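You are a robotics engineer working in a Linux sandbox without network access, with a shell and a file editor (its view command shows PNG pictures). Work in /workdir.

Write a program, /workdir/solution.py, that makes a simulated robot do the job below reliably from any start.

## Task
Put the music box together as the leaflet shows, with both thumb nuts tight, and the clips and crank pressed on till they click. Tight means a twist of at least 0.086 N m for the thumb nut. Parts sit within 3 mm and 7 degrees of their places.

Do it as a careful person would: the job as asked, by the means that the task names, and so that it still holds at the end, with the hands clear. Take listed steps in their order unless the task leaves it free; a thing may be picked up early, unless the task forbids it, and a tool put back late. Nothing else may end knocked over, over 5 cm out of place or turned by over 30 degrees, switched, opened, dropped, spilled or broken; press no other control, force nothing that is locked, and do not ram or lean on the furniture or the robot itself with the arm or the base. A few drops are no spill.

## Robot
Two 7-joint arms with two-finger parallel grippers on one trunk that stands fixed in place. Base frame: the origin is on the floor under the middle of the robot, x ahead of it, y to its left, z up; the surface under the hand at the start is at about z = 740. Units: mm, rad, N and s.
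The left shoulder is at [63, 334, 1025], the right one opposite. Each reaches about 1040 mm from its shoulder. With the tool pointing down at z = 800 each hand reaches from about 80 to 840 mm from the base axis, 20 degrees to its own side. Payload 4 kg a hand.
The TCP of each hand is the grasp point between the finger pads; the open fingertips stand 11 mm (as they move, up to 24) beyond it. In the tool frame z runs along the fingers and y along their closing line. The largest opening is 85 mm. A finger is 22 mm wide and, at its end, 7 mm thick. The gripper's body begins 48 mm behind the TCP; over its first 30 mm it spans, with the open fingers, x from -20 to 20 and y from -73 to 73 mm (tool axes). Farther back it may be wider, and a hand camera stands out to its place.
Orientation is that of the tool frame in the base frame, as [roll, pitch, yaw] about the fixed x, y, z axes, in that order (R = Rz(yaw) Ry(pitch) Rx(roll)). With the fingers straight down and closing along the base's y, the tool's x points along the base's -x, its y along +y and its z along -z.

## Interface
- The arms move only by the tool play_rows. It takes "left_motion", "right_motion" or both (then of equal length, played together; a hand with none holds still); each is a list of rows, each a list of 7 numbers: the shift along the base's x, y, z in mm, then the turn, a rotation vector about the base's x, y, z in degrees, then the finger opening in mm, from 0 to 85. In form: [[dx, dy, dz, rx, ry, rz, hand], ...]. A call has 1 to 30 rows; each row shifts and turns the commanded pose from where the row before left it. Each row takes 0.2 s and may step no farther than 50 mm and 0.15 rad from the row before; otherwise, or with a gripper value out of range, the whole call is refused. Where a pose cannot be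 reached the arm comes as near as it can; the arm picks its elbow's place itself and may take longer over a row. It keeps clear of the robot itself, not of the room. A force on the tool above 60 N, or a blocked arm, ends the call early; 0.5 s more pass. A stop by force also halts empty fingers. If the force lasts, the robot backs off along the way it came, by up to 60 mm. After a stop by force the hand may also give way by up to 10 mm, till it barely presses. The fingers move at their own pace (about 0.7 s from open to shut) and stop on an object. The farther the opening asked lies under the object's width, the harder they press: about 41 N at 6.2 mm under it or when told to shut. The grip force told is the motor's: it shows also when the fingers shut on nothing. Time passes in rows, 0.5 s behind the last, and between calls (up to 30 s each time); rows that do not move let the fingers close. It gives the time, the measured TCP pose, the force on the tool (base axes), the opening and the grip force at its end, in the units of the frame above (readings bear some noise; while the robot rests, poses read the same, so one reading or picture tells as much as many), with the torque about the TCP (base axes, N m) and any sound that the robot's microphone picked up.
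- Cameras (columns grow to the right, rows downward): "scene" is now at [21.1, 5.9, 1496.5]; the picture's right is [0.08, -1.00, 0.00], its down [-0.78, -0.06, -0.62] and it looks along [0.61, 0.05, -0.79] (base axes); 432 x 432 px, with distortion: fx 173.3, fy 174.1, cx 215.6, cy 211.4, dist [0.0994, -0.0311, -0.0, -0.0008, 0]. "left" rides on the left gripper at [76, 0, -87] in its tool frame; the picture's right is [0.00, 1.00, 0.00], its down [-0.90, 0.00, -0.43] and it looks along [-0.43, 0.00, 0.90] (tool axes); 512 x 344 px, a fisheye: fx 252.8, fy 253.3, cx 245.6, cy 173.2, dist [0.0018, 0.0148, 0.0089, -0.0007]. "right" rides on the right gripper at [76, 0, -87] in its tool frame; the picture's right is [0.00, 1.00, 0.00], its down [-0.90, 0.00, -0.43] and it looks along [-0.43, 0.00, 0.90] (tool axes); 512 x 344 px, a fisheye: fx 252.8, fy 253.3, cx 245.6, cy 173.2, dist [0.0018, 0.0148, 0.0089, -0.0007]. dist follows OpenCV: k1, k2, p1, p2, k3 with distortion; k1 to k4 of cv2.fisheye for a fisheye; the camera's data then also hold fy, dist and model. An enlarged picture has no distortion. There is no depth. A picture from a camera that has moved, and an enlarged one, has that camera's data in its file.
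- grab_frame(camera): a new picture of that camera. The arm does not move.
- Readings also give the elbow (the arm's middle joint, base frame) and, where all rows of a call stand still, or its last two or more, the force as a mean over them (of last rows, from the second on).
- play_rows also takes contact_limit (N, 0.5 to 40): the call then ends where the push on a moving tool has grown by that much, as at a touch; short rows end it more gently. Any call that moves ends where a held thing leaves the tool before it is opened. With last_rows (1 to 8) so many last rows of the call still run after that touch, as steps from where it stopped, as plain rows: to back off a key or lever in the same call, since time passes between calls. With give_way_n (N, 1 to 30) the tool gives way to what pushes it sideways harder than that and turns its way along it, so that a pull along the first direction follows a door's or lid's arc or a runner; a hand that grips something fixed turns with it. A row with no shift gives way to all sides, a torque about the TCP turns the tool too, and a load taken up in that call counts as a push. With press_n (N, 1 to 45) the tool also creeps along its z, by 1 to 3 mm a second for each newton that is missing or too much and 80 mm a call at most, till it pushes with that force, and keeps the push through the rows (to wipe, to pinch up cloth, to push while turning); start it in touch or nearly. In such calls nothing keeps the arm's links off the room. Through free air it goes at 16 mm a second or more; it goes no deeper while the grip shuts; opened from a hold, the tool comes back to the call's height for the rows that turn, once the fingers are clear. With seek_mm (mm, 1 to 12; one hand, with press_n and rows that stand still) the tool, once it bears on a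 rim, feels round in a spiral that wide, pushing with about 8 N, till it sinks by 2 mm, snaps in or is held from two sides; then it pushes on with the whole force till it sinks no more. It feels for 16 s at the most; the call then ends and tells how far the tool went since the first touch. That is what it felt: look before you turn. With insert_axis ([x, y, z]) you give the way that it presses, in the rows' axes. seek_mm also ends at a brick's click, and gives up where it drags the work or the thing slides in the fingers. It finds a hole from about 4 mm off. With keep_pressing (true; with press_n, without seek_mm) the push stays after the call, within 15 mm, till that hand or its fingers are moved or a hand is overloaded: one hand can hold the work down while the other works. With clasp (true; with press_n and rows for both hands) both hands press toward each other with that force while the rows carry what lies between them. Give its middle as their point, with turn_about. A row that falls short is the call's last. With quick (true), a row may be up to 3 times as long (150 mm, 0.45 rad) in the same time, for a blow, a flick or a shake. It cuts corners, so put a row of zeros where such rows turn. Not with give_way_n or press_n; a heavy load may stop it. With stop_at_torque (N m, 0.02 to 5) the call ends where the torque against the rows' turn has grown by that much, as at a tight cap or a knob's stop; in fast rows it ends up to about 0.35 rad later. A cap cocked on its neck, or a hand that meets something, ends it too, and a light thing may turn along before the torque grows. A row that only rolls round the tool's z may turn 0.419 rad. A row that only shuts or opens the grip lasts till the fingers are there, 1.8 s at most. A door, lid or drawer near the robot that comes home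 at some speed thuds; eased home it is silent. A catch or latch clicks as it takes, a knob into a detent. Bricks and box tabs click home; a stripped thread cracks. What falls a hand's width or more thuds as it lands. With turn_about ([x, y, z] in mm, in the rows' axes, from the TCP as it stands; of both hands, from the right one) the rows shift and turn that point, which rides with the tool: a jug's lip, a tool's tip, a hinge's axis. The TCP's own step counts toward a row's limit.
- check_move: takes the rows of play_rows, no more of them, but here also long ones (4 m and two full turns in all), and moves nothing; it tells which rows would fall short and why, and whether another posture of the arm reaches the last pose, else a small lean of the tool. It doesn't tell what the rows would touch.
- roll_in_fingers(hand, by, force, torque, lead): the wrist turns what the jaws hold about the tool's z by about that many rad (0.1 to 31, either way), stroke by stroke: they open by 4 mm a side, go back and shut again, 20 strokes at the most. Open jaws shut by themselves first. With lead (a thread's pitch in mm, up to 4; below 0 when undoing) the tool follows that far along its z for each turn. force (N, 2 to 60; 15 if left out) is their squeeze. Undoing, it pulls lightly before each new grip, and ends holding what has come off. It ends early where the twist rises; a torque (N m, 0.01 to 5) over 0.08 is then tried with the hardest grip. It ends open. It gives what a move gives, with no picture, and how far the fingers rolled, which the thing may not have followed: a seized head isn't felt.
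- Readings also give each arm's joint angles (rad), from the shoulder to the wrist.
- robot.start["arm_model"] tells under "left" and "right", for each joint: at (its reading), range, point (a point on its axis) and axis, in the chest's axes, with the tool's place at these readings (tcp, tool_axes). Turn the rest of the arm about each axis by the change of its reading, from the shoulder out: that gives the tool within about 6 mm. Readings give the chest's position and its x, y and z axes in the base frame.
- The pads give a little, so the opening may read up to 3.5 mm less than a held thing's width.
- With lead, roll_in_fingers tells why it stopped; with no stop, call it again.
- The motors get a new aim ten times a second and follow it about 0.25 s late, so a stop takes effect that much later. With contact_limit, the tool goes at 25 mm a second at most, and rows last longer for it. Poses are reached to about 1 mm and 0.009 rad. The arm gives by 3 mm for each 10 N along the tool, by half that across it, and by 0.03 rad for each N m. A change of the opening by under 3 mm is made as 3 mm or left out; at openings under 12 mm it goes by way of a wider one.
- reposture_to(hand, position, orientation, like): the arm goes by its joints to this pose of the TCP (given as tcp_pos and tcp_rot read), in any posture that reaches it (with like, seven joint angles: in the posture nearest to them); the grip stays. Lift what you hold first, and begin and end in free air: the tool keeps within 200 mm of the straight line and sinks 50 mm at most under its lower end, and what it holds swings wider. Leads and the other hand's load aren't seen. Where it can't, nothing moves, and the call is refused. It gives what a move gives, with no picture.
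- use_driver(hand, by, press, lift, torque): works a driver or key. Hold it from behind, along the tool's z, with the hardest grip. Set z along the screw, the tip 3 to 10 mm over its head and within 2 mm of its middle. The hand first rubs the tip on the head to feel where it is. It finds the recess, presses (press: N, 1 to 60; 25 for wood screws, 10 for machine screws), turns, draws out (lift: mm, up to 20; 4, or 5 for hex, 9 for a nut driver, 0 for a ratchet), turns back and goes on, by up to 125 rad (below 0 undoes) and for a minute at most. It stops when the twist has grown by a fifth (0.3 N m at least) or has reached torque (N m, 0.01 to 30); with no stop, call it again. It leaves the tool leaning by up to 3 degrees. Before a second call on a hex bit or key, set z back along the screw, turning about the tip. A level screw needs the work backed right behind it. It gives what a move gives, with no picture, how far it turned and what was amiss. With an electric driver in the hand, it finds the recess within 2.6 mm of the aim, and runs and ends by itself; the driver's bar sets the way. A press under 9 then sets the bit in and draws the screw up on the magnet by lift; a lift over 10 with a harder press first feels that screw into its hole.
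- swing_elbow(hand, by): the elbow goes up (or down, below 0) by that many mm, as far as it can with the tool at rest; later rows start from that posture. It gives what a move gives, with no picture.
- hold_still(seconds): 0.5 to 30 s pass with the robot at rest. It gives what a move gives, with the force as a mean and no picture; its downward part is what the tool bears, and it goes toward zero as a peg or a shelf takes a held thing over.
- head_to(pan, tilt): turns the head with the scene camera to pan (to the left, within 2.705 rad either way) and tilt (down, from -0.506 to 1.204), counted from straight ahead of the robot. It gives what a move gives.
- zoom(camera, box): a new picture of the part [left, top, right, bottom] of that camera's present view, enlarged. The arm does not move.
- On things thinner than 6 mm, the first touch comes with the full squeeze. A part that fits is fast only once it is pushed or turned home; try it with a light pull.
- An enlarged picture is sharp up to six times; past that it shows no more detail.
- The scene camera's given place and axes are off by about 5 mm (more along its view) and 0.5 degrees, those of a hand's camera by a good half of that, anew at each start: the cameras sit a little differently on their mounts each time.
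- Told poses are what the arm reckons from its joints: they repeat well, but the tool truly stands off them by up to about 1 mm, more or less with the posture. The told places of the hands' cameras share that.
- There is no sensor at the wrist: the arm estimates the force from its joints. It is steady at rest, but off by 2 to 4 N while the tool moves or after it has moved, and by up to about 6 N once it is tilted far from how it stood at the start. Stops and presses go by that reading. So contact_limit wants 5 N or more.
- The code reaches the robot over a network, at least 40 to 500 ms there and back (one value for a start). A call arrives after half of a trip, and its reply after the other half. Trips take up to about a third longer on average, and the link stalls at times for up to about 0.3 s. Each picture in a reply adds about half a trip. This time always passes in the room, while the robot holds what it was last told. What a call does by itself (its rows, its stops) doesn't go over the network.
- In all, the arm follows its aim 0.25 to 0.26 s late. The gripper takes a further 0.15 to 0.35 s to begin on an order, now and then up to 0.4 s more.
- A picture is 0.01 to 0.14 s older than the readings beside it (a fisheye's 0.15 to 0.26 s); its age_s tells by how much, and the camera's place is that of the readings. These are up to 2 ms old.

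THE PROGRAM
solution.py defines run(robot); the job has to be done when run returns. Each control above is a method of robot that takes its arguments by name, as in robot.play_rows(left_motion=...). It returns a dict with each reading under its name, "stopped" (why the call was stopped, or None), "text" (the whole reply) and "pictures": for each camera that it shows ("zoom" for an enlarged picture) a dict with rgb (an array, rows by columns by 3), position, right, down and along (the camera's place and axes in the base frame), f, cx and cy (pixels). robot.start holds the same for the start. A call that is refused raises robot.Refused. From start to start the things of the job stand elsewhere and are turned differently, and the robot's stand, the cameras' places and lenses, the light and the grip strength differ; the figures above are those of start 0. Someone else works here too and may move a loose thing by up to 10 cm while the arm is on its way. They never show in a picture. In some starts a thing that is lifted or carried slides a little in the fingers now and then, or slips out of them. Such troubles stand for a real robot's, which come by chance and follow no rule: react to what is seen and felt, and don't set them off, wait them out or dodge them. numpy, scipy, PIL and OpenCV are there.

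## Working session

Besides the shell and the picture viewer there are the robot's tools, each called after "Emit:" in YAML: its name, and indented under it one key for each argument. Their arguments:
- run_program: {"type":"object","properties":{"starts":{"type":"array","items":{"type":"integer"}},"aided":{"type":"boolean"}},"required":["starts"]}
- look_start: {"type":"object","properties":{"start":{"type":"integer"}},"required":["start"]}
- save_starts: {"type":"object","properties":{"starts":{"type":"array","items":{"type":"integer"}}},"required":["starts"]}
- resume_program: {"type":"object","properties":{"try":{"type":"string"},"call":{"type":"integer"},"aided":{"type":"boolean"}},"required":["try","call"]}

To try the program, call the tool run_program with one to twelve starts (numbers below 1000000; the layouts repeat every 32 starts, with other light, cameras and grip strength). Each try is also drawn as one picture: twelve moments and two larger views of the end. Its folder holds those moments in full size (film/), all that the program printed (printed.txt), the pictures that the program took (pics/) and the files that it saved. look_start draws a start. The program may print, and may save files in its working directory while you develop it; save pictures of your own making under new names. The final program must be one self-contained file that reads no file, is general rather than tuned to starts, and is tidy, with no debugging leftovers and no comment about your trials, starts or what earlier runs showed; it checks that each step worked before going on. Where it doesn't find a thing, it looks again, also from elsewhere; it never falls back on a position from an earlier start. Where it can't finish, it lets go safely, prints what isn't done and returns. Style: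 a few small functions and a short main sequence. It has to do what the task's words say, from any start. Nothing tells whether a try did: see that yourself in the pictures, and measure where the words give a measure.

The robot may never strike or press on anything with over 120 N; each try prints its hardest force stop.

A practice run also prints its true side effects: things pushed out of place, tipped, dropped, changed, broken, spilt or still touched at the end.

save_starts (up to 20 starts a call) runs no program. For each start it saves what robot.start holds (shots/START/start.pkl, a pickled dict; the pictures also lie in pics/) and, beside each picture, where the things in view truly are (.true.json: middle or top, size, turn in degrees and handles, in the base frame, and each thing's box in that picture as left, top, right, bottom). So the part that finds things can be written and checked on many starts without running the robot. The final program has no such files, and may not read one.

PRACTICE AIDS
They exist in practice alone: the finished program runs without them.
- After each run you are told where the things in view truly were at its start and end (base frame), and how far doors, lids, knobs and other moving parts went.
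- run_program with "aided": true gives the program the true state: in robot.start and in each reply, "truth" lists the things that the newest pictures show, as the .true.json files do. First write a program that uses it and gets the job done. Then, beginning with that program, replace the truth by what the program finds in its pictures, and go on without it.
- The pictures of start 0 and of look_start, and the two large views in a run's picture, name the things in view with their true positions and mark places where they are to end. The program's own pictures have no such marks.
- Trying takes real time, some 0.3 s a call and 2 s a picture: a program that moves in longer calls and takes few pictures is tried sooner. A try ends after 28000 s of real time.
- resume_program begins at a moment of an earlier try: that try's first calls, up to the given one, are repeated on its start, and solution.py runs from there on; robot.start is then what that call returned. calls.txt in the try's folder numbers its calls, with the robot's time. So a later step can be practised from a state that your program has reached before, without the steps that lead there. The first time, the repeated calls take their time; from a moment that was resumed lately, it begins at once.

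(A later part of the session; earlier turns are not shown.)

```bash
cd /workdir && cat src/70_skills.py
```

```text
# ---------------------------------------------------------------- taking and carrying

HOVER = 45
GIVE = 0.15     # how far the arm gives for each newton
PITCH = 1.0     # of the studs' thread
TIGHT = 0.18    # N m, with a margin over what the task asks for


@dataclass(eq=False)
class Hold:
    """A part in a hand."""
    arm: Arm
    part: Part
    grasp: np.ndarray   # the tool's pose in the part's frame
    width: float
    fast: bool = False  # whether the part needs no more than to sit in its seat

    def load(self):
        cloud = self.part.kind.shape.cloud
        return apply(inv(self.grasp), cloud[::len(cloud) // 400 + 1])

    def holds(self):
        """Whether the part is still between the fingers; notes where that puts it."""
        self.part.pose = self.arm.pose @ inv(self.grasp)
        return self.arm.read('finger_gap') > 2 and self.arm.read('grip_force') > 10


def look(bench):
    """Measures how the held part sits in the fingers."""
    hold, kind = bench.hold, bench.hold.part.kind
    if not hold.holds():
        raise Trouble(f'the {kind.name} is not in the fingers')
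    view, = behind([hold.arm.picture(hold.part.middle, kind.shape.radius + 4)], bench.screens(1, hold.part))
    pose, score = in_hand(kind, inv(hold.grasp), view.within(view.tool))
    if score < 0.5:
        raise Trouble(f'the {kind.name} sits badly in the fingers')
    hold.grasp = inv(pose)


def grip(bench, part, arm, grasp, width):
    """Comes down on a part, looks once more and shuts the fingers on it."""
    kind, terrain, tool = part.kind, Terrain(bench.things(part)), part.pose @ grasp
    play = min((7, 5, PLAY), key=lambda play: min(terrain.crowding(raised(tool, [1]), width, play)[0], 10 * play) - play / 100)
    bench.travel(arm, backed(tool, HOVER), width + 2 * play)
    views = behind([arm.picture(part.middle, kind.shape.radius + 8)], bench.screens(-2, part))
    pose, score = match(kind.shape, part.pose, views, (2, 2, 2, 2, 2, 0.8), fine=0.5)
    if score < 0.55 and (not bench.doubt(part) or score < 0.35):
        raise Trouble(f'the {kind.name} is no longer where it was')
    part.pose, part.measured = kind.like(pose, part.pose), False
    arm.glide(backed(part.pose @ grasp, 30))
    if arm.feel(part.pose @ grasp) > 3:
        raise Blocked(f'the fingers do not get down round the {kind.name}')
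    arm.set_gap(0)
    if abs(arm.read('finger_gap') - width) > 4:
        arm.set_gap(max(width, arm.read('finger_gap')) + 2 * PLAY)
        raise Trouble(f'the fingers missed the {kind.name}')
    bench.hold = Hold(arm, part, inv(part.pose) @ arm.pose, width)


def lift(arm, aside=O):
    arm.feel(frame(aside) @ backed(arm.pose, 30), 15)


def pick_up(bench):
    """Lifts the gripped part, aslant if it lies on the table under an overhang, and measures how it is held."""
    hold = bench.hold
    shifts = np.multiply.outer((0, 12, 24) if hold.part.middle[2] < 35 else [0], spins(8)[:, :3, 0]).reshape(-1, 3)
    tools = frame(shifts) @ backed(hold.arm.pose, 30)
    room = Terrain(bench.things(hold.part)).room(tools, np.vstack([*hand_points(hold.width, 0), hold.load()]), 2)
    lift(hold.arm, shifts[np.argmax(np.minimum(room, 0))])
    look(bench)


def let_go(bench, aside=O):
    """Opens the fingers, if they hold something, and lifts them clear."""
    hold, bench.hold = bench.hold, None
    if hold:
        hold.holds()
        hold.arm.set_gap(max(hold.width + 2 * PLAY, hold.arm.read('finger_gap') + 3))
        lift(hold.arm, aside)


def set_down(bench, rest):
    hold = bench.hold
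    bench.travel(hold.arm, raised(rest, 30) @ hold.grasp)
    with suppress(Trouble):
        look(bench)
        hold.arm.glide(raised(rest, 20) @ hold.grasp)
    hold.arm.feel(raised(rest, -2) @ hold.grasp)
    let_go(bench)


def unload(bench):
    """Sets the held part down on a free place, or takes note that it has fallen."""
    hold, arm, part = bench.hold, bench.hold.arm, bench.hold.part
    terrain = Terrain(bench.things(part))
    if hold.holds():
        rests = (rests_for(part.kind, terrain, part.pose)[:, None] @ part.kind.twins).reshape(-1, 4, 4)
        tools, bench.offered = raised(rests, 3) @ hold.grasp, None
        cost = np.minimum(terrain.effort(arm, tools, hold.width), 10 + arm.strain(tools) + tools[:, 2, 2])
        set_down(bench, rests[np.argmin(cost)])
    else:
        bench.hold, part.pose = None, raised(part.pose, -terrain.room(part.pose, part.kind.shape.cloud, 0))


def draw_out(bench, part):
    """Draws a part, under the shut fingertips, away from what hems it in. If even that can't be, it is sought anew."""
    terrain, cloud = Terrain(bench.things(part)), apply(part.pose, part.kind.shape.cloud)
    ways, level = 35 * spins(16)[:, :3, 0], min(terrain.room(frame(), cloud, 0), 0)
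    blocked = sum(terrain.room(frame(share * ways), cloud, 0) < level - 2 for share in (0.3, 0.6, 1))
    blocked += 4 * (ways[:, 0] < min(-170 - part.middle[0], -1))    # the table's edge is close before the board
    room = sum(np.minimum(terrain.room(frame(ways), cloud, margin), 0) for margin in (12, 26, 40))
    way = ways[np.argmax(room - 300 * blocked - norm((part.middle + ways + 120 * X) * (1, 0.3, 0)) / 3)]
    top = cloud[np.argmax(cloud[:, 2] - norm(cloud - part.middle - way / 20) / 4)]
    arm, tools = bench.nearest_arm(top), touches(top, -Z)
    cost = sum(terrain.effort(arm, frame(shift) @ tools, 0, 0) for shift in (O, way))
    if cost.min() == np.inf:
        return bench.lose(part)
    bench.travel(arm, raised(tools[np.argmin(cost)], 12))
    arm.feel(raised(arm.pose, -15))
    arm.press(-Z, 8, way)
    part.pose = frame(way) @ part.pose


def recover(bench, mishap):
    """Gets the hands empty and off the work after a mishap. What lies round a blocked hand may have been moved."""
    for arm in bench.busy:
        if isinstance(mishap, Blocked):
            arm.shunned.append(arm.pose)
            for part in bench.parts:
                part.measured &= part.fitted or norm((part.middle - arm.pose[:3, 3])[:2]) > part.kind.shape.radius + 180
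        lift(arm)
    if bench.hold:
        unload(bench)
    if any(part.measured for part in bench.parts):
        bench.find_case()


# ---------------------------------------------------------------- fitting

@dataclass(eq=False)
class Seat:
    """Where on the case a part belongs."""
    kind: Kind
    pose: np.ndarray
    inward: np.ndarray      # the way that the part goes in
    depth: float            # how far out it first meets its seat
    short: float            # how far out the hand that brings it leaves off
    fasten: object          # what does the rest
    button: tuple = None    # the point of the part that is pushed on
    asides: tuple = ()      # how far aside further tries are aimed, if it is not to feel round for its way in
    sights: tuple = ()      # points of the case to look at as well, where the seat alone does not show how it stands
    spins: tuple = (0,)     # by how many degrees it may be turned about its z
    slack: float = 2.2      # by how much it may seem to stop short, or go too far, when it is in
    limits: tuple = (0.5, 4.5, 6)   # the least score, the most mm aside and degrees askew with which it looks home

    def out(self, distance):
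        return frame(np.multiply.outer(distance, -self.inward))

    def goals(self, distance):
        return self.out(distance) @ self.pose @ turn(Z, self.spins)

    def unfit(self, grasps):
        """The cost of grasps for this seat: a nut has to lie on the tool's axis and stand out of the fingers."""
        if self.kind is not NUT:
            return 0
        middle = inv(grasps)[..., :3, 3]
        return (beyond(norm(middle[..., :2]), 0, 2.2) + beyond(norm(grasps[..., :2, 2]), 0, 0.09)
                + beyond(tip_of(22) - middle[..., 2], 5, 7.2))

    def costs(self, bench, terrain):
        """How hard it is to bring the part in, for each goal, arm and grasp."""
        cost = np.mean([[efforts(bench.arms, terrain, self.kind, bench.case @ goal) for goal in self.goals(distance)]
                        for distance in (self.short, self.depth + 12)], 0).min(1) + self.unfit(grasps_of(self.kind)[0])
        cost[:, [arm.outward * self.inward[1] > 0 for arm in bench.arms]] = np.inf
        if cost.min() == np.inf:
            raise Trouble(f'no hand can get at the seat of the {self.kind.name}')
        return cost + (np.array(self.spins)[:, None, None] / 40) ** 2


@contextmanager
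def steadied(bench, worker):
    """Meanwhile the other hand holds the case down, by the clip on its own side."""
    arm, = (arm for arm in bench.arms if arm is not worker)
    terrain = Terrain([*bench.things(), (HAND, worker.pose)])
    tools = touches(apply(bench.case, np.array([*POSTS[arm.outward < 0], 85.5])), -Z)
    tools = tools[arm.outward * tools[:, 1, 2] < -0.45]
    tool = tools[np.argmin(terrain.effort(arm, raised(tools, 8), 0, 0))]
    arm.set_gap(0)
    bench.fixtures.append((HAND, tool))
    try:
        arm.glide(*route(arm, terrain, raised(tool, 8)))
        arm.feel(raised(tool, -3))
        arm.press(-Z, 40)
        arm.press(-Z, 40, GIVE * arm.force * (1, 1, 0), keep_pressing=True)
        yield
    finally:
        bench.fixtures.pop()
        arm.glide(raised(arm.pose, 30), pace=8)
        arm.glide(frame((0, 150 * arm.outward, 80)) @ arm.pose)
        arm.go_home()


def line_up(bench, seat, end):
    """Brings the held part by sight to 3 mm before its seat, on its way to a pose on the case."""
    hold, arm = bench.hold, bench.hold.arm
    look(bench)
    if seat.unfit(hold.grasp) == np.inf:
        raise Trouble(f'the {seat.kind.name} has slid in the fingers')
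    sights = [(end[:3, 3], 110), *((np.array(point), 45) for point in seat.sights)]
    case = bench.sight_case([arm.picture(apply(bench.case, point), radius) for point, radius in sights])
    start = case @ seat.out(seat.depth - seat.short + 3) @ end @ hold.grasp
    if norm((start - arm.pose)[:3, 3]) > 20:
        bench.travel(arm, seat.out(9) @ start)
    arm.glide(start, pace=8)


def corner_first(hold):
    """Puts a corner of the lined-up drawer into the mouth, lays it into the mouth's own corner and straightens up there."""
    arm, corner = hold.arm, inv(hold.grasp) @ frame((66, 27, 22))
    start = arm.pose @ corner

    def tool(ahead, aside, cant):
        return start @ frame((ahead, aside, aside)) @ turn(Z, -4 * cant) @ turn(Y, 7 * cant) @ inv(corner)

    arm.glide(tool(0, -3, 1), pace=8)
    ahead = 9 - arm.feel(tool(9, -3, 1))
    arm.play(tool(ahead, 3.5, 1), tool(ahead, 3.5, 0), tool(11, 3, 0), tool(17, 0, 0), pace=1.2, contact_limit=16)


def feel_in(bench, seat):
    """Feels the lined-up part into its seat, or draws it back again; tells whether it is in."""
    hold, arm = bench.hold, bench.hold.arm
    start, inward, way = arm.pose, bench.case[:3, :3] @ seat.inward, seat.depth - seat.short + 3

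    def gone():
        return dot((arm.pose - start)[:3, 3], inward)

    if seat.kind is DRAWER:
        corner_first(hold)
    arm.play(frame((way + seat.slack - 1.2) * inward) @ start, pace=2, pause=2, contact_limit=7)
    for force in (10, 14):
        if gone() < way - seat.slack and hold.holds() and not seat.asides:
            arm.press(inward, force, seek_mm=2.5)
        elif 7 < gone() < way - seat.slack:
            arm.feel(frame((way - gone()) * inward) @ arm.pose, force)
    inside = hold.holds() and gone() > way - seat.slack and norm(np.cross((arm.pose - start)[:3, 3], inward)) < 5.5
    if not inside or gone() > way + seat.slack:
        arm.glide(frame(((way if inside else -2) - gone()) * inward) @ arm.pose, pace=4)
    return inside


def insert(bench, seat, end):
    line_up(bench, seat, end)
    for aside in (O, *(seat.asides or (O, O))):
        line_up(bench, seat, frame(aside) @ end)
        if feel_in(bench, seat):
            return
    raise Trouble(f'the {seat.kind.name} does not go in')


def bear_on(arm, inward, forces):
    """Presses harder and harder till something clicks, and eases off. The last newtons come from the arm's own give."""
    for force in forces:
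        if arm.link.clicked or arm.press(inward, min(force, 45)):
            break
        if force > 45 and not arm.link.clicked:
            arm.play(frame(2 * GIVE * (force - 45) * inward) @ arm.pose, pace=0.5, pause=3)
    arm.press(inward, 4)


def push(bench, seat, hold, forces):
    """Pushes on a part with the shut fingers, and tells by how much they stop short of where they would if it were home.

    They point along the push as far as may be, since the wrist is weak across it.
    """
    arm, inward, terrain = hold.arm, bench.case[:3, :3] @ seat.inward, Terrain(bench.things())
    here, home = (apply(pose, np.array(seat.button)) for pose in (hold.part.pose, bench.case @ seat.pose))
    tools, out = touches(home, inward), max(dot(home - here, inward), 2.5)
    cost = sum(terrain.effort(arm, frame(-(out + gap) * inward) @ tools, 0, 0) for gap in (5, 10))
    across = max(forces) * norm(np.cross(tools[:, :3, 2], inward))
    tool = tools[np.argmin(cost + 6 * beyond(across, 0, 55) + apart(tools, arm.pose) / 150)]
    bench.travel(arm, frame(-(out + 10) * inward) @ tool)
    if arm.feel(frame(6 * inward) @ tool) > 2.5:
        bear_on(arm, inward, forces)
    short = dot((tool - arm.pose)[:3, 3], inward)
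    arm.glide(frame(-20 * inward) @ arm.pose, pace=6)
    return short


def leave(bench, seat, hold):
    """For parts that their weight keeps in place."""
    if not bench.hold:
        bench.offered = None
        raise Trouble(f'the {seat.kind.name} does not sit right')
    let_go(bench)


def tap_down(bench, seat, hold):
    """The comb may cock on the studs as it drops, so it gets a light push between them."""
    leave(bench, seat, hold)
    push(bench, seat, hold, [10])


def lay_in(bench, seat, hold):
    """A cylinder that has tipped in the fingers has a collar on top of a post, and is first slid toward its low end."""
    if bench.hold:
        with suppress(Trouble):
            look(bench)
        axle = (hold.arm.pose @ inv(hold.grasp))[:3, 1]
        if abs(axle[2]) > 0.025:
            hold.arm.feel(frame(-2 * np.sign(axle[2]) * axle) @ hold.arm.pose)
    leave(bench, seat, hold)


def push_on(bench, seat, hold):
    """Lets a part go and pushes it on with the fingertips till it clicks."""
    let_go(bench, -12 * seat.inward * Y)    # from the crank's handle, the fingers have to pass its hub
    if not bench.link.clicked:
        push(bench, seat, hold, (20, 33, 45, 52))


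def press_on(bench, seat, hold):
    """The same, after a first try in the grip, with less force than would make the fingers slide."""
    if bench.hold:
        bear_on(hold.arm, bench.case[:3, :3] @ seat.inward, (16, 24))
    push_on(bench, seat, hold)


def slide_home(bench, seat, hold):
    """Lets the drawer go and pushes it shut, harder if it sticks."""
    let_go(bench)
    hold.fast = any(push(bench, seat, hold, [force]) < 2 for force in (12, 25))


def screw_down(bench, seat, hold):
    """Turns a nut down its stud till it is tight, after backing it off if this is not the first go."""
    def tighten():
        stops = (roll(by=20, lead=PITCH, torque=TIGHT)['stopped'] for _ in range(3))
        return 'torque' in next(filter(None, stops), '')

    roll = partial(bench.link.call, 'roll_in_fingers', hand=hold.arm.name)
    if not bench.hold:
        grip(bench, hold.part, hold.arm, hold.grasp, hold.width)
        roll(by=-8, lead=-PITCH, force=40)
    hold.fast = tighten() and tighten()     # the twist reads unsteadily, so one stop alone may come early
    let_go(bench)


def sits_home(bench, seat, hold):
    """Looks, from a second side if in doubt, whether a part is all the way in its seat."""
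    arm, part, kind, cloud = hold.arm, hold.part, seat.kind, apply(seat.pose, seat.kind.shape.cloud)
    point, (least, aside, askew) = apply(bench.case, cloud[~CASE.contains(cloud)].mean(0)), seat.limits
    for doubt in (np.full(3, 2), 2 + np.abs(seat.inward) * seat.depth / 3):
        views = bench.hand_pictures(point, max(kind.shape.radius + 14, 55), part, arm, facing=-seat.inward * X)
        case = bench.sight_case([*views, arm.picture(apply(bench.case, 45 * Z), 130)])
        home = kind.like(case @ seat.pose, part.pose)
        pose, score = match(kind.shape, home, behind(views, bench.screens(-1, part)), (3, 3, 3, *doubt), fine=0.5)
        pose = kind.like(pose, home)
        shift = (pose - home)[:3, 3] @ case[:3, :3]
        seen = score > least and dot(shift, seat.inward) < 3.5
        part.pose = pose if seen else home
        out = -dot(shift, seat.inward) if seen and norm(np.cross(shift, seat.inward)) < aside else np.inf
        if out < 2.5 and apart(part.pose, home) < askew:
            return True
        bench.poor_eyes.append(views[0].eye)
    if out > seat.depth - 2:
        bench.offered = None
        raise Trouble(f'the {kind.name} is not in its seat')
    return False


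def secure(bench, seat, hold, end=None):
    """Puts a part in, if it is still held, and fastens it; the case is held down against a push from the side."""
    with nullcontext() if seat.inward[2] else steadied(bench, hold.arm):
        bench.link.clicked = False
        if bench.hold:
            insert(bench, seat, end)
        seat.fasten(bench, seat, hold)


def mount(bench, seat, end):
    """Brings the held part to a pose on the case, and fastens it."""
    hold, arm = bench.hold, bench.hold.arm
    bench.travel(arm, raised(bench.case @ end, 105 - apply(end, seat.kind.shape.cloud)[:, 2].min()) @ hold.grasp)
    bench.offered, bench.link.clicked, hold.fast = hold, False, seat.kind not in (CLIP, CRANK, NUT)
    look(bench)
    bench.sight_case([arm.picture(apply(bench.case, end[:3, 3]), 150)])
    bench.travel(arm, bench.case @ seat.out(seat.depth - seat.short + 12) @ end @ hold.grasp)
    secure(bench, seat, hold, end)


def finish(bench, seat):
    """Works on the part in a seat till it is heard or seen to be home."""
    hold = bench.offered
    for tries in itertools.count():
        home = bench.link.clicked or sits_home(bench, seat, hold)
        if tries == 2 or bench.link.clicked or home and hold.fast:
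            break
        bench.clear()
        secure(bench, seat, hold)
    if not home:
        raise Stuck(f'the {seat.kind.name} does not go home')
    if not bench.link.clicked and not hold.fast:
        print(f'The {seat.kind.name} looks home, but has given no sign that it is fast.')
    bench.offered, hold.part.pose, hold.part.measured, hold.part.fitted = None, bench.case @ seat.pose, True, True
    return hold


def choose(bench, seat):
    """The loose part that lies on the case or else is easiest to bring to a seat, and its next move."""
    loose, options = [part for part in bench.parts if part.kind is seat.kind and not part.fitted], []
    if not loose:
        raise Trouble(f'the {seat.kind.name} is nowhere to be seen')
    for part in [part for part in loose if part.middle[2] > 40] or loose:
        terrain, goals = Terrain(bench.things(part)), bench.case @ seat.goals(seat.short)
        options.append((part, plan(bench.arms, terrain, seat.kind, part.pose, goals, seat.costs(bench, terrain))))
    part, move = min(options, key=lambda option: option[1].cost)
    if move.cost == np.inf:
        if bench.doubt(part):
            draw_out(bench, part)
        raise Trouble(f'no hand can get at the {seat.kind.name} as it lies')
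    return part, move


def fill(bench, seat):
    """Takes a part to a seat, by way of rests if it has to be turned over or change hands, and mounts it."""
    for _ in range(7):
        if bench.offered:
            return finish(bench, seat)
        for kind in KIT:
            bench.locate(kind)
        part, move = choose(bench, seat)
        grip(bench, part, move.arm, move.grasp, move.width)
        pick_up(bench)
        if move.last:
            mount(bench, seat, inv(bench.case) @ move.end)
        else:
            set_down(bench, move.end)
    raise Trouble(f'the {seat.kind.name} does not come to lie well')


# ---------------------------------------------------------------- the job

SEATS = [   # in the leaflet's order
    Seat(CYLINDER, frame((18, -6, 70)), -Z, 10, 0, lay_in, slack=7),
    *(Seat(CLIP, frame((*post, 68.5)), -Z, 7.5, 2.5, press_on, button=(0, 0, 17),
           asides=tuple(np.outer((-1, 1, 0, -2, 2, 0), 0.6 * X)), limits=(0.5, 2, 6)) for post in POSTS),
    Seat(FLYWHEEL, frame((*BUSH, 46)), -Z, 16, 0, leave),
    Seat(BLOCK, frame((-34, -8, 56)), -Z, 36, 0, leave, limits=(0.5, 4.5, 3)),
    Seat(COMB, frame((-34, -8, 66)), -Z, 16, 5, tap_down, button=(0, 0, 6), limits=(0.5, 4.5, 3)),
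    *(Seat(NUT, frame((*stud, 79.5)), -Z, 10, 6, screw_down) for stud in STUDS),
    Seat(DRAWER, frame((-68, 0, 10.4)), X, 66, 31, slide_home, button=(-18.2, 0, 9.5),
         asides=(Z, Z - Y, Z + Y, -Z), sights=((-55, 95, 42), (-55, -95, 42))),
    Seat(CRANK, frame((18, -112.5, 69.7), np.column_stack([-Z, X, -Y])), Y, 12.5, 2.5, push_on, button=(0, 0, 17.2),
         asides=tuple(-1.5 * turn(Y, (30, -30, 90, -90, 150, -150))[:, :3, 2]), spins=(0, -15, 15, -30, 30)),
    Seat(COVER, frame(39 * Z), -Z, 50, 0, leave, slack=4, limits=(0.7, 4.5, 1.6))]


def insist(bench, step, *arguments):
    """Does a step; after a mishap it frees the hands and begins that step again."""
    mishap, bench.poor_eyes, bench.doubts = None, [], []
    for arm in bench.arms:
        arm.shunned = []
    for _ in range(10):
        try:
            if mishap:
                print(f'Trying again: {mishap}.')
                recover(bench, mishap)
            return step(bench, *arguments)
        except Stuck:
            raise
        except Trouble as trouble:
            mishap = trouble
    raise mishap


def survey(bench):
    """Finds the kit, and measures where each of its parts lies."""
    insist(bench, Bench.find_board)
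    bench.sort_out(bench.head_pictures(), 0.53)
    for arm in bench.arms:
        insist(bench, Bench.align, arm)
    for kind in KIT:
        insist(bench, Bench.locate, kind)


def press_again(bench, done):
    """After something has popped off: presses on what has clicked before, and strikes off what has left its seat."""
    bench.link.popped = False
    for seat in [seat for seat in done if seat.kind in (CLIP, CRANK)]:
        try:
            sits_home(bench, seat, done[seat])
            bench.clear()
            secure(bench, seat, done[seat])
        except Trouble:
            part = done.pop(seat).part
            part.fitted = part.measured = False


def run(robot):
    bench, done = Bench(robot), {}
    try:
        survey(bench)
        while seat := next((seat for seat in SEATS if seat not in done), None):
            done[seat] = insist(bench, fill, seat)
            if bench.link.popped:
                press_again(bench, done)
        print('The music box is put together.')
    except Trouble as trouble:
        print(f'Stopped: {trouble}. Not fitted: {", ".join(seat.kind.name for seat in SEATS if seat not in done)}.')
        with suppress(Trouble):
            recover(bench, trouble)
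    with suppress(Trouble):
        let_go(bench)
        bench.clear()
```

```bash
cd /workdir && cat src/60_bench.py src/20_parts.py
```

```text
# ---------------------------------------------------------------- what is known of the table

STEREO = 42
TABLE = np.array([(-290, -600, -2), (260, 600, -2)])
CASE_TOP = np.array([(-75, -110, 46), (90, 110, 46)])
KIT = {CYLINDER: 1, COMB: 1, BLOCK: 1, DRAWER: 1, COVER: 1, FLYWHEEL: 1, CRANK: 1, NUT: 2, CLIP: 2}


@dataclass(eq=False)
class Part:
    kind: Kind
    pose: np.ndarray
    measured: bool = False
    fitted: bool = False

    @property
    def middle(self):
        return apply(self.pose, self.kind.shape.middle)

    def among(self, parts):
        return any(other.kind is self.kind and norm(other.middle - self.middle) < 12 for other in parts)


class Bench:
    def __init__(self, robot):
        self.link = Link(robot)
        self.head, self.arms = Camera(self.link, 'scene'), [Arm(self.link, name) for name in ('left', 'right')]
        self.fixtures, self.parts, self.mistakes, self.last_seen = [(BOARD, frame())], [], [], {}
        self.case, self.busy = frame(), list(self.arms)
        self.poor_eyes = []     # from where a look has been of no use in this step
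        self.doubts = []        # the parts, as they then lay, that a hand has given up on in this step
        self.hold = None        # what a hand holds
        self.offered = None     # what has been brought to its seat, and may be in it

    def things(self, but=None):
        return [(CASE, self.case), *self.fixtures, *((part.kind.shape, part.pose) for part in self.parts if part is not but)]

    def screens(self, margin, but=None):
        return [(shape.opaque, pose, margin) for shape, pose in self.things(but)]

    def nearest_arm(self, point):
        return min(self.arms, key=lambda arm: norm(apply(arm.base, arm.shoulder) - point) - 60 * (arm in self.busy))

    def clear(self, but=None):
        """Sends the arms, or all but one, aside."""
        for arm in self.busy:
            if arm is not but:
                if arm.pose[2, 3] < 150:
                    arm.glide(*route(arm, Terrain(self.things()), arm.home))
                arm.go_home()
        self.busy = [but] if but else []

    def travel(self, arm, tool, gap=0):
        """Takes a hand, with what it holds, over everything to a pose; it arrives with the fingers at a gap."""
        self.clear(arm)
        part, load = (self.hold.part, [self.hold.load()]) if self.hold else (None, [])
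        terrain = Terrain(self.things(part))
        rise = 20 - terrain.room(arm.pose, hand_points(0, 0)[0], 20)
        if gap < arm.gap and rise > 0:
            arm.glide(backed(arm.pose, rise), pace=10)
        arm.raise_elbow()
        arm.set_gap(min(gap, arm.gap))
        arm.glide(*route(arm, terrain, tool, load))
        arm.set_gap(gap)

    def head_pictures(self):
        self.clear()
        sights = apply(inv(self.head.base @ self.head_pose), np.array([(-35, y, 10) for y in (420, 140, -140, -420)]))
        return [self.head.zoom(sight[:2] / sight[2], 0) for sight in sights]

    def hand_pictures(self, point, radius, but=None, arm=None, sides=(-STEREO, STEREO), facing=O):
        """Pictures of a ball of space, from a little apart, and not from where a look has been of no use."""
        arm, views = arm or self.nearest_arm(point), []
        distance = np.clip(1.5 * radius + 130, 235, 380)
        tool = viewpoint(arm, Terrain(self.things()), self.screens(2, but), point, distance, self.poor_eyes, facing)
        for side in sides:
            self.travel(arm, tool @ frame(side * Y), OPEN)
            views.append(arm.picture(point, radius))
        return views

    def find_board(self):
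        """Finds the board with the case, and the leaflet behind it, with the head."""
        self.clear()
        for pan, tilt in ((0, 0.85), (0.4, 0.8), (-0.4, 0.8)):
            self.link.call('head_to', pan=pan, tilt=tilt)
            view = self.head.zoom(np.zeros(2), 0.72)
            self.head_pose = inv(self.head.base) @ view.pose
            case, score = best(spot(CASE, 'walnut', [Z], view, np.array([(300, -700, 0), (1100, 700, 0)])))
            if score > 0.5:
                both = Shape(CASE.solids + BOARD.solids, 5)
                kit, score = best(match(both, levelled(case) @ spin, [view], (0.3, 0.3, 2, 8, 8, 8), 'mat', 2)
                                  for spin in spins(2))
            if score > 0.55:
                self.head.base, view.pose = inv(kit) @ self.head.base, inv(kit) @ view.pose
                for arm in self.arms:
                    arm.base = inv(levelled(kit)) @ arm.base
                return self.find_leaflet(view)
        raise Trouble('the case is nowhere to be seen')

    def find_leaflet(self, view):
        finds = spot(LEAFLET, 'steel', [turn(Y, -30)[:3, 2]] * 4, view, np.array([(120, -700, -2), (1200, 700, 0)]))
        leaflet, score = best(find for find in finds if apply(find[0], LEAFLET.cloud)[:, 0].min() > 100)
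        self.fixtures += [(LEAFLET, leaflet)] if score > 0.5 else []

    def align(self, arm):
        """Finds how an arm's camera sits, and where the kit is for that arm."""
        for y in (230, 330, 160):
            self.travel(arm, viewpoint(arm, Terrain(self.things()), [], np.array([-40, y * arm.outward, 0]), 300), OPEN)
            if arm.calibrate():
                views = self.hand_pictures(apply(self.case, 45 * Z), 135, arm=arm)
                case, score = match(CASE, self.case, views, (0.01, 0.01, 1, 7, 7, 2), 'walnut')
                if score > 0.55:
                    arm.base = self.case @ inv(raised(levelled(case), case[2, 3])) @ arm.base
                    return
                self.poor_eyes.append(views[0].eye)
                self.sight_case(views)
        raise Trouble(f'the {arm.name} camera does not show the fingers and the case clearly')

    def sight_case(self, views):
        """Where the case is for the arm that took some pictures. It may slide on the mat, so note is taken of it."""
        views, case, score = behind(views, self.screens(2)[2:]), None, 0.5
        for turned, shifted, colour in ((0.4, 1.5, None), (4, 15, 'walnut'), (12, 50, 'walnut')):
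            if score < 0.62:
                found = match(CASE, self.case, views, (0.3, 0.3, turned, shifted, shifted, 1.5), colour, fine=0.5)
                case, score = best([(case, score + 0.05 * bool(colour)), found])
        if case is None:
            raise Trouble('the case is not to be seen')
        self.move_case(case)
        return raised(case, -case[2, 3] / 2)    # one picture tells its height no better than the mat does

    def find_case(self):
        """Looks at the case afresh, since a mishap may have pushed it far."""
        views = self.hand_pictures(apply(self.case, 45 * Z), 190)
        with suppress(Trouble):
            return self.sight_case(views)
        case, score = best(spot(CASE, 'walnut', [Z], views[0], TABLE + 2 * Z))
        if score > 0.4:
            self.move_case(min(case @ spins(2), key=lambda case: apart(case, self.case)))
        return self.sight_case(views)

    def move_case(self, case):
        for part in (part for part in self.parts if part.fitted):
            part.pose = levelled(case) @ inv(self.case) @ part.pose
        self.case = levelled(case)

    def doubt(self, part):
        """Takes note that a part has to be measured anew; tells whether that has been done before where it lies."""
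        part.measured, again = False, part.among(self.doubts)
        self.doubts.append(copy.copy(part))
        return again

    def missing(self, kind):
        return KIT[kind] - sum(part.kind is kind for part in self.parts)

    def sort_out(self, views, least, areas=(TABLE,)):
        """Takes note of the missing parts that pictures seem to show, the large ones first."""
        for kind in filter(self.missing, KIT):
            finds = [find for view, area in itertools.product(behind(views, self.screens(3)), areas)
                     for find in spot(kind.shape, kind.colour, kind.rests + kind.ups, view, area)]
            for pose, score in sorted(finds, key=lambda find: -find[1]):
                part = Part(kind, pose)
                if score > least and self.missing(kind) and not part.among(self.parts + self.mistakes):
                    self.parts.append(part)

    def inspect(self, part):
        """Measures a part's pose from close by, or strikes it off if it isn't there."""
        kind, pose = part.kind, part.pose
        for _ in range(2):
            middle = Part(kind, pose).middle
            views = behind(self.hand_pictures(middle, kind.shape.radius + 14, part), self.screens(-2, part))
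            pose, score = recognise(kind, pose, views)
            if score < 0.4 or norm(Part(kind, pose).middle - middle) < 10:
                break
        if score < 0.55 or Part(kind, pose).among(other for other in self.parts if other is not part):
            self.lose(part)
            self.mistakes.append(part)
            self.poor_eyes.append(views[0].eye)
        else:
            part.pose, part.measured = self.slot_right(part, pose) if kind is COVER else kind.like(pose, frame()), True

    def slot_right(self, cover, pose):
        """A pose of the cover, turned half round if the other end shows the slot more clearly."""
        def clarity(pose):
            return slot_clarity(pose, *self.hand_pictures(apply(pose, np.array(SLOT)), 45, cover, sides=[0], facing=-pose[:3, 1]))

        cover.pose = pose
        return max(pose @ spins(2), key=clarity)

    def lose(self, part):
        self.parts.remove(part)
        self.last_seen[part.kind] = part.middle * (1, 1, 0)

    def searches(self, kind):
        """Yields pictures, ever more thorough ones, with the least score that counts in them and where to look."""
        if kind in self.last_seen:
            yield self.hand_pictures(self.last_seen[kind], 160), 0.55, (TABLE, CASE_TOP)
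        yield self.head_pictures(), 0.45, (TABLE,)
        for y, x in itertools.product((0, 220, 440, -220, -440), (-150, 90)):
            yield self.hand_pictures(np.array([x, y, 0]), 180, sides=[0]), 0.5, (TABLE, CASE_TOP)

    def locate(self, kind):
        """Looks till all parts of a kind are found and measured, or there's nowhere left to look."""
        searches, pictures, self.mistakes = self.searches(kind), None, []
        while True:
            unsure = [part for part in self.parts if part.kind is kind and not part.measured]
            for part in unsure:
                self.inspect(part)
            if not self.missing(kind):
                return
            pictures = pictures if pictures and unsure else next(searches, None)
            if not pictures:
                return
            self.sort_out(*pictures)


# ---------------------------------------------------------------- the kit (x to the back, y to the left, z up)

MAT_Z = 748
POSTS = (18, 50), (18, -62)
STUDS = (-34, 16), (-34, -32)
BUSH = -26, 69
SLOT = 18, -87.5, 18


def rod(origin, axis, low, high, radius, colour, bevel=0.0):
    ends = [(low, radius - bevel), (low + bevel, radius), (high - bevel, radius), (high, radius - bevel)]
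    return Lathe(origin, axis, ends if bevel else ends[1:3], colour)


def mirrored(low, high, axis, *rest):
    """A box and its mirror image."""
    flip = 1 - 2 * AXES[axis]
    return [Box(low, high, *rest), Box(np.minimum(flip * low, flip * high), np.maximum(flip * low, flip * high), *rest)]


def spins(count):
    return turn(Z, np.arange(count) * 360 / count)


def flipped(turns):
    return np.concatenate([turns, turn(X, 180) @ turns])


@dataclass(eq=False)
class Kind:
    """One kind of part."""
    name: str
    shape: Shape
    colour: str             # the colour that it is spotted by
    twins: np.ndarray       # turns about its origin that make no difference
    rests: list             # its directions that may point up when it is set down
    ups: list               # others that may when it is found
    pinches: list           # the ways to take it: middle, closing lines, width
    axis: np.ndarray = None  # what it is round about

    def like(self, pose, other):
        """Of the poses that look the same as one, that which is turned most like another."""
        pose = (pose @ self.twins)[np.argmin(apart(pose @ self.twins, other))]
        if self.axis is None:
            return pose
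        return frame(pose[:3, 3], (tipping(other[:3, :3] @ self.axis, pose[:3, :3] @ self.axis) @ other)[:3, :3])


CASE = Shape([
    Box((-68, -105, 3), (68, 105, 39), 'walnut', 3), Box((-49.9, -85, 37), (49.9, 85, 45.9), 'steel', 0.8),
    Panel((-68, -27.6, 8.4), (-68, 27.6, 32), -X), Panel((-68.3, -94.3, 14.5), (-68.3, -38, 27.3), -X),
    Lathe((*BUSH, 0), 2, [(45.9, 7.85), (62, 7)], 'steel'), Hole((*BUSH, 62), Z, 2.55),
    *(Lathe((*stud, 0), 2, [(45.9, 2.87), (81.2, 2.87), (82, 2.1)], 'steel') for stud in STUDS),
    *(Box((x + a, y - 3.9, 45.9), (x + b, y + 3.9, top), 'steel', 0.5)
      for x, y in POSTS for a, b, top in ((-13, -3.3, 76), (-3.3, 3.3, 67), (3.3, 12.8, 76)))], 3)
BOARD = Shape([
    Box((-205, -420, -8), (115, 420, -0.3), 'pine', 2), Box((-199, -414, -1), (109, 414, 0), 'mat'),
    Box((-155, -205, 0), (-125, -175, 14), 'pine'), rod((-125, -275, 0), 2, 0, 10, 2.8, 'pine'),
    Box((-137, -375, 0), (-87, -335, 3), 'pine'), *(Box((-157, y, 0), (-108, y + 8, 8), 'pine') for y in (194, 218)),
    *(Box((x, y, 0), (x + 11, y + 8, 28), 'pine') for x in (40, 59) for y in (270, 382))], 5)
LEAFLET = Shape([Box((0, -210.5, 0), (2, 210.5, 301), 'steel')], 5)
CYLINDER = Kind('pin cylinder', Shape([
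    rod(O, 1, -119, 64, 2.4, 'steel'), rod(O, 1, -51.5, 51.2, 5.1, 'steel'),
    rod(O, 1, -42.2, 37.9, 15.7, 'brass'), rod(O, 1, 37.9, 42.7, 17.8, 'brass')], 2.5, rough=0.6),
    'brass', turn(Y, np.arange(0, 360, 30)), [Z], [], [((0, y, 0), [X], 31.4) for y in (0, -15, 15)], Y)
CLIP = Kind('bearing clip', Shape([
    Box((-16.7, -6, 7.5), (16.7, 6, 17), 'black', 1), *mirrored((13.2, -6, 0), (16.7, 6, 9), 0, 'black', 0.8)], 1.2),
    'black', spins(2), [Y, Z, -Z, X], [],
    [((0, 0, 9), [X], 33.4), ((3, 0, 11), [Y, -Y], 12), ((0, 0, 12.25), [Z, -Z], 9.5), ((12, 0, 8.5), [Z, -Z], 17)])
FLYWHEEL = Kind('flywheel', Shape([
    Lathe(O, 2, [(0, 1.7), (0.6, 2.35), (24, 2.35)], 'steel'),
    rod(O, 2, 24, 36, 11, 'red', 1), rod(O, 2, 36, 38, 3, 'red')], 1.2),
    'red', spins(24), [unit(X + 0.37 * Z)], [Z, X, -Z],
    [((0, 0, 30), [Y], 22), ((8, 0, 30), [Z, -Z], 12), ((0, 0, 10), [Y], 4.7)], Z)
BLOCK = Kind('comb block', Shape([
    Box((-11, -35, -10), (11, 35, 10), 'copper', 0.6),
    *(Hole(y * Y + 10 * side, side, 3.6) for y in (-24, 24) for side in (Z, -Z))], 2),
    'copper', flipped(spins(2)), [Z], [X, Y], [(O, [X], 22), (15 * Y, [X], 22), (O, [Y], 70), (O, [Z], 20)])
COMB = Kind('steel comb', Shape([
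    Box((-11, -35, 0), (10.8, 35, 6), 'steel', 0.5), Box((10.8, -33.7, 3.2), (33.3, 33.7, 5), 'steel'),
    *(Hole((0, y, z), side, 3.6) for y in (-24, 24) for z, side in ((0, -Z), (6, Z)))], 2),
    'steel', spins(1), [Z, X], [-Z], [((0, 0, 4.3), [Y, -Y], 70), *(((0, y, 3), [Z, -Z], 6) for y in (-24, 0, 24))])
NUT = Kind('thumb nut', Shape([
    rod(O, 2, -7.5, 7.5, 11.05, 'brass', 1.55), *(Hole(7.5 * side, side, 3.35) for side in (Z, -Z))], 1.2),
    'brass', flipped(spins(18)), [Z], [X, unit(Z + 0.6 * X)], [(O, [Y], 22), (O, [Z], 15)], Z)
DRAWER = Kind('trinket drawer', Shape([
    Box((0, -27, 0), (66, 27, 3), 'pine', 1), *mirrored((0, 24, 3), (66, 27, 22), 1, 'pine', 1),
    *(Box((x, -24, 3), (x + 3, 24, 22), 'pine', 1) for x in (0, 63)), Box((-6.2, -31, -2), (0, 31, 26.3), 'copper', 2),
    Lathe((0, 0, 12), 0, [(-18.2, 4.4), (-16.8, 5.9), (-14.2, 5.9), (-12.2, 3), (-6, 3)], 'brass')], 2.5, faint=0.012),
    'copper', spins(1), [Z, -X], [-Z, Y, -Y],
    [*(((x, 0, 11), [Y, -Y], 54) for x in (16, 28, 45)), *(((20, y, 11), [Z, -Z], 22) for y in (-20, 20)),
     *(((29.9, y, 11), [X, -X], 72.2) for y in (-20, 20))])
CRANK = Kind('crank', Shape([
    rod(O, 2, 0, 17.2, 7.95, 'brass'), Hole(O, -Z, 3.3), Box((0, -4.8, 12.7), (30, 4.8, 16.6), 'brass', 0.6),
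    Lathe((26, 0, 0), 2, [(16.6, 4), (19.8, 6.4), (36, 6.4), (39.2, 4)], 'black')], 1.2),
    'brass', spins(1), [unit(Z - 0.57 * X), Y, -Y], [unit(X + 0.2 * Z), -unit(X + 0.1 * Z), -unit(Z - 0.9 * X), Z],
    [((0, 0, 5), spins(24)[:, :3, 0], 16), ((26, 0, 28), spins(24)[:, :3, 0], 12.8), ((0, 0, 8.6), [Z, -Z], 17.2)])
COVER = Kind('clear cover', Shape([
    Box((-53.8, -88.8, 0), (53.8, 88.8, 61.5), 'glass'),
    Lathe(O, 2, [(61.5, 8.5), (63.5, 5.4), (69.8, 5.4), (72.8, 8.8), (80.4, 8.8), (82, 7.3)], 'brass')], 2.5, faint=0.008),
    'brass', spins(1), [Z], [], [((0, 0, 76.5), spins(24)[:, :3, 0], 17.6)])


# ---------------------------------------------------------------- the gripper (tool axes)

OPEN = 85.0


def tip_of(gap):
    """How far the fingertips stand beyond the TCP."""
    return np.sqrt(57.15 ** 2 - (gap / 2 - 5.2) ** 2) - 32.3


def pads(gap):
    half, tip = gap / 2, tip_of(gap)
    return Shape([*mirrored((-10.85, half, tip - 37.2), (10.85, half + 6.7, tip - 12), 1, 'black'),
                  *mirrored((-10.85, half, tip - 17), (10.85, half + 6.7, tip), 1, 'black', (0, 4.5, 0))], 1)


def fingers(gap, tip):
    """The pads, and the links behind them."""
    half = gap / 2
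    sizes = ((11, 0, 7.5, 38, 0), (7.5, 7, 11, 20, 5), (7.5, 7, 15, 45, 20), (15, 1, 22, 55, 38), (15, 1, 34, 65, 44),
             (20, 0, max(34, 52 - half), 80, 56), (20, 0, max(34, 68 - half), 120, 72))
    return [box for x, inner, outer, back, front in sizes
            for box in mirrored((-x, half + inner, tip - back), (x, half + outer, tip - front), 1, 'black')]


@cache
def hand_points(width, play):
    """Points on the fingers' ends, their links and the rest of the hand, as it shuts on a width from some play a side."""
    solids = fingers(min(width + 2 * play, OPEN), tip_of(width))
    ends, shut = (Shape(boxes, 4).edges[0] for boxes in (solids[:4], fingers(width, tip_of(width))[:2]))
    ends = np.vstack([ends, shut[np.abs(shut[:, 1]) < width / 2 + 1]])
    return ends[ends[:, 2] > tip_of(width) - 30], Shape(solids[4:10], 9).edges[0], Shape(solids[10:] + BODY, 16).cloud


BODY = [Box((-20, -42, -100), (20, 42, -48), 'black'), Box((-56, -20, -122), (-20, 20, -85), 'black'),
        Box((38, -15, -130), (103, 15, -85), 'black'), Box((38, -45, -175), (85, 45, -138), 'black'),
        rod(O, 2, -220, -100, 39, 'black'), rod(O, 2, -330, -220, 58, 'black')]
HAND = Shape(fingers(50, 20) + BODY, 6)
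```

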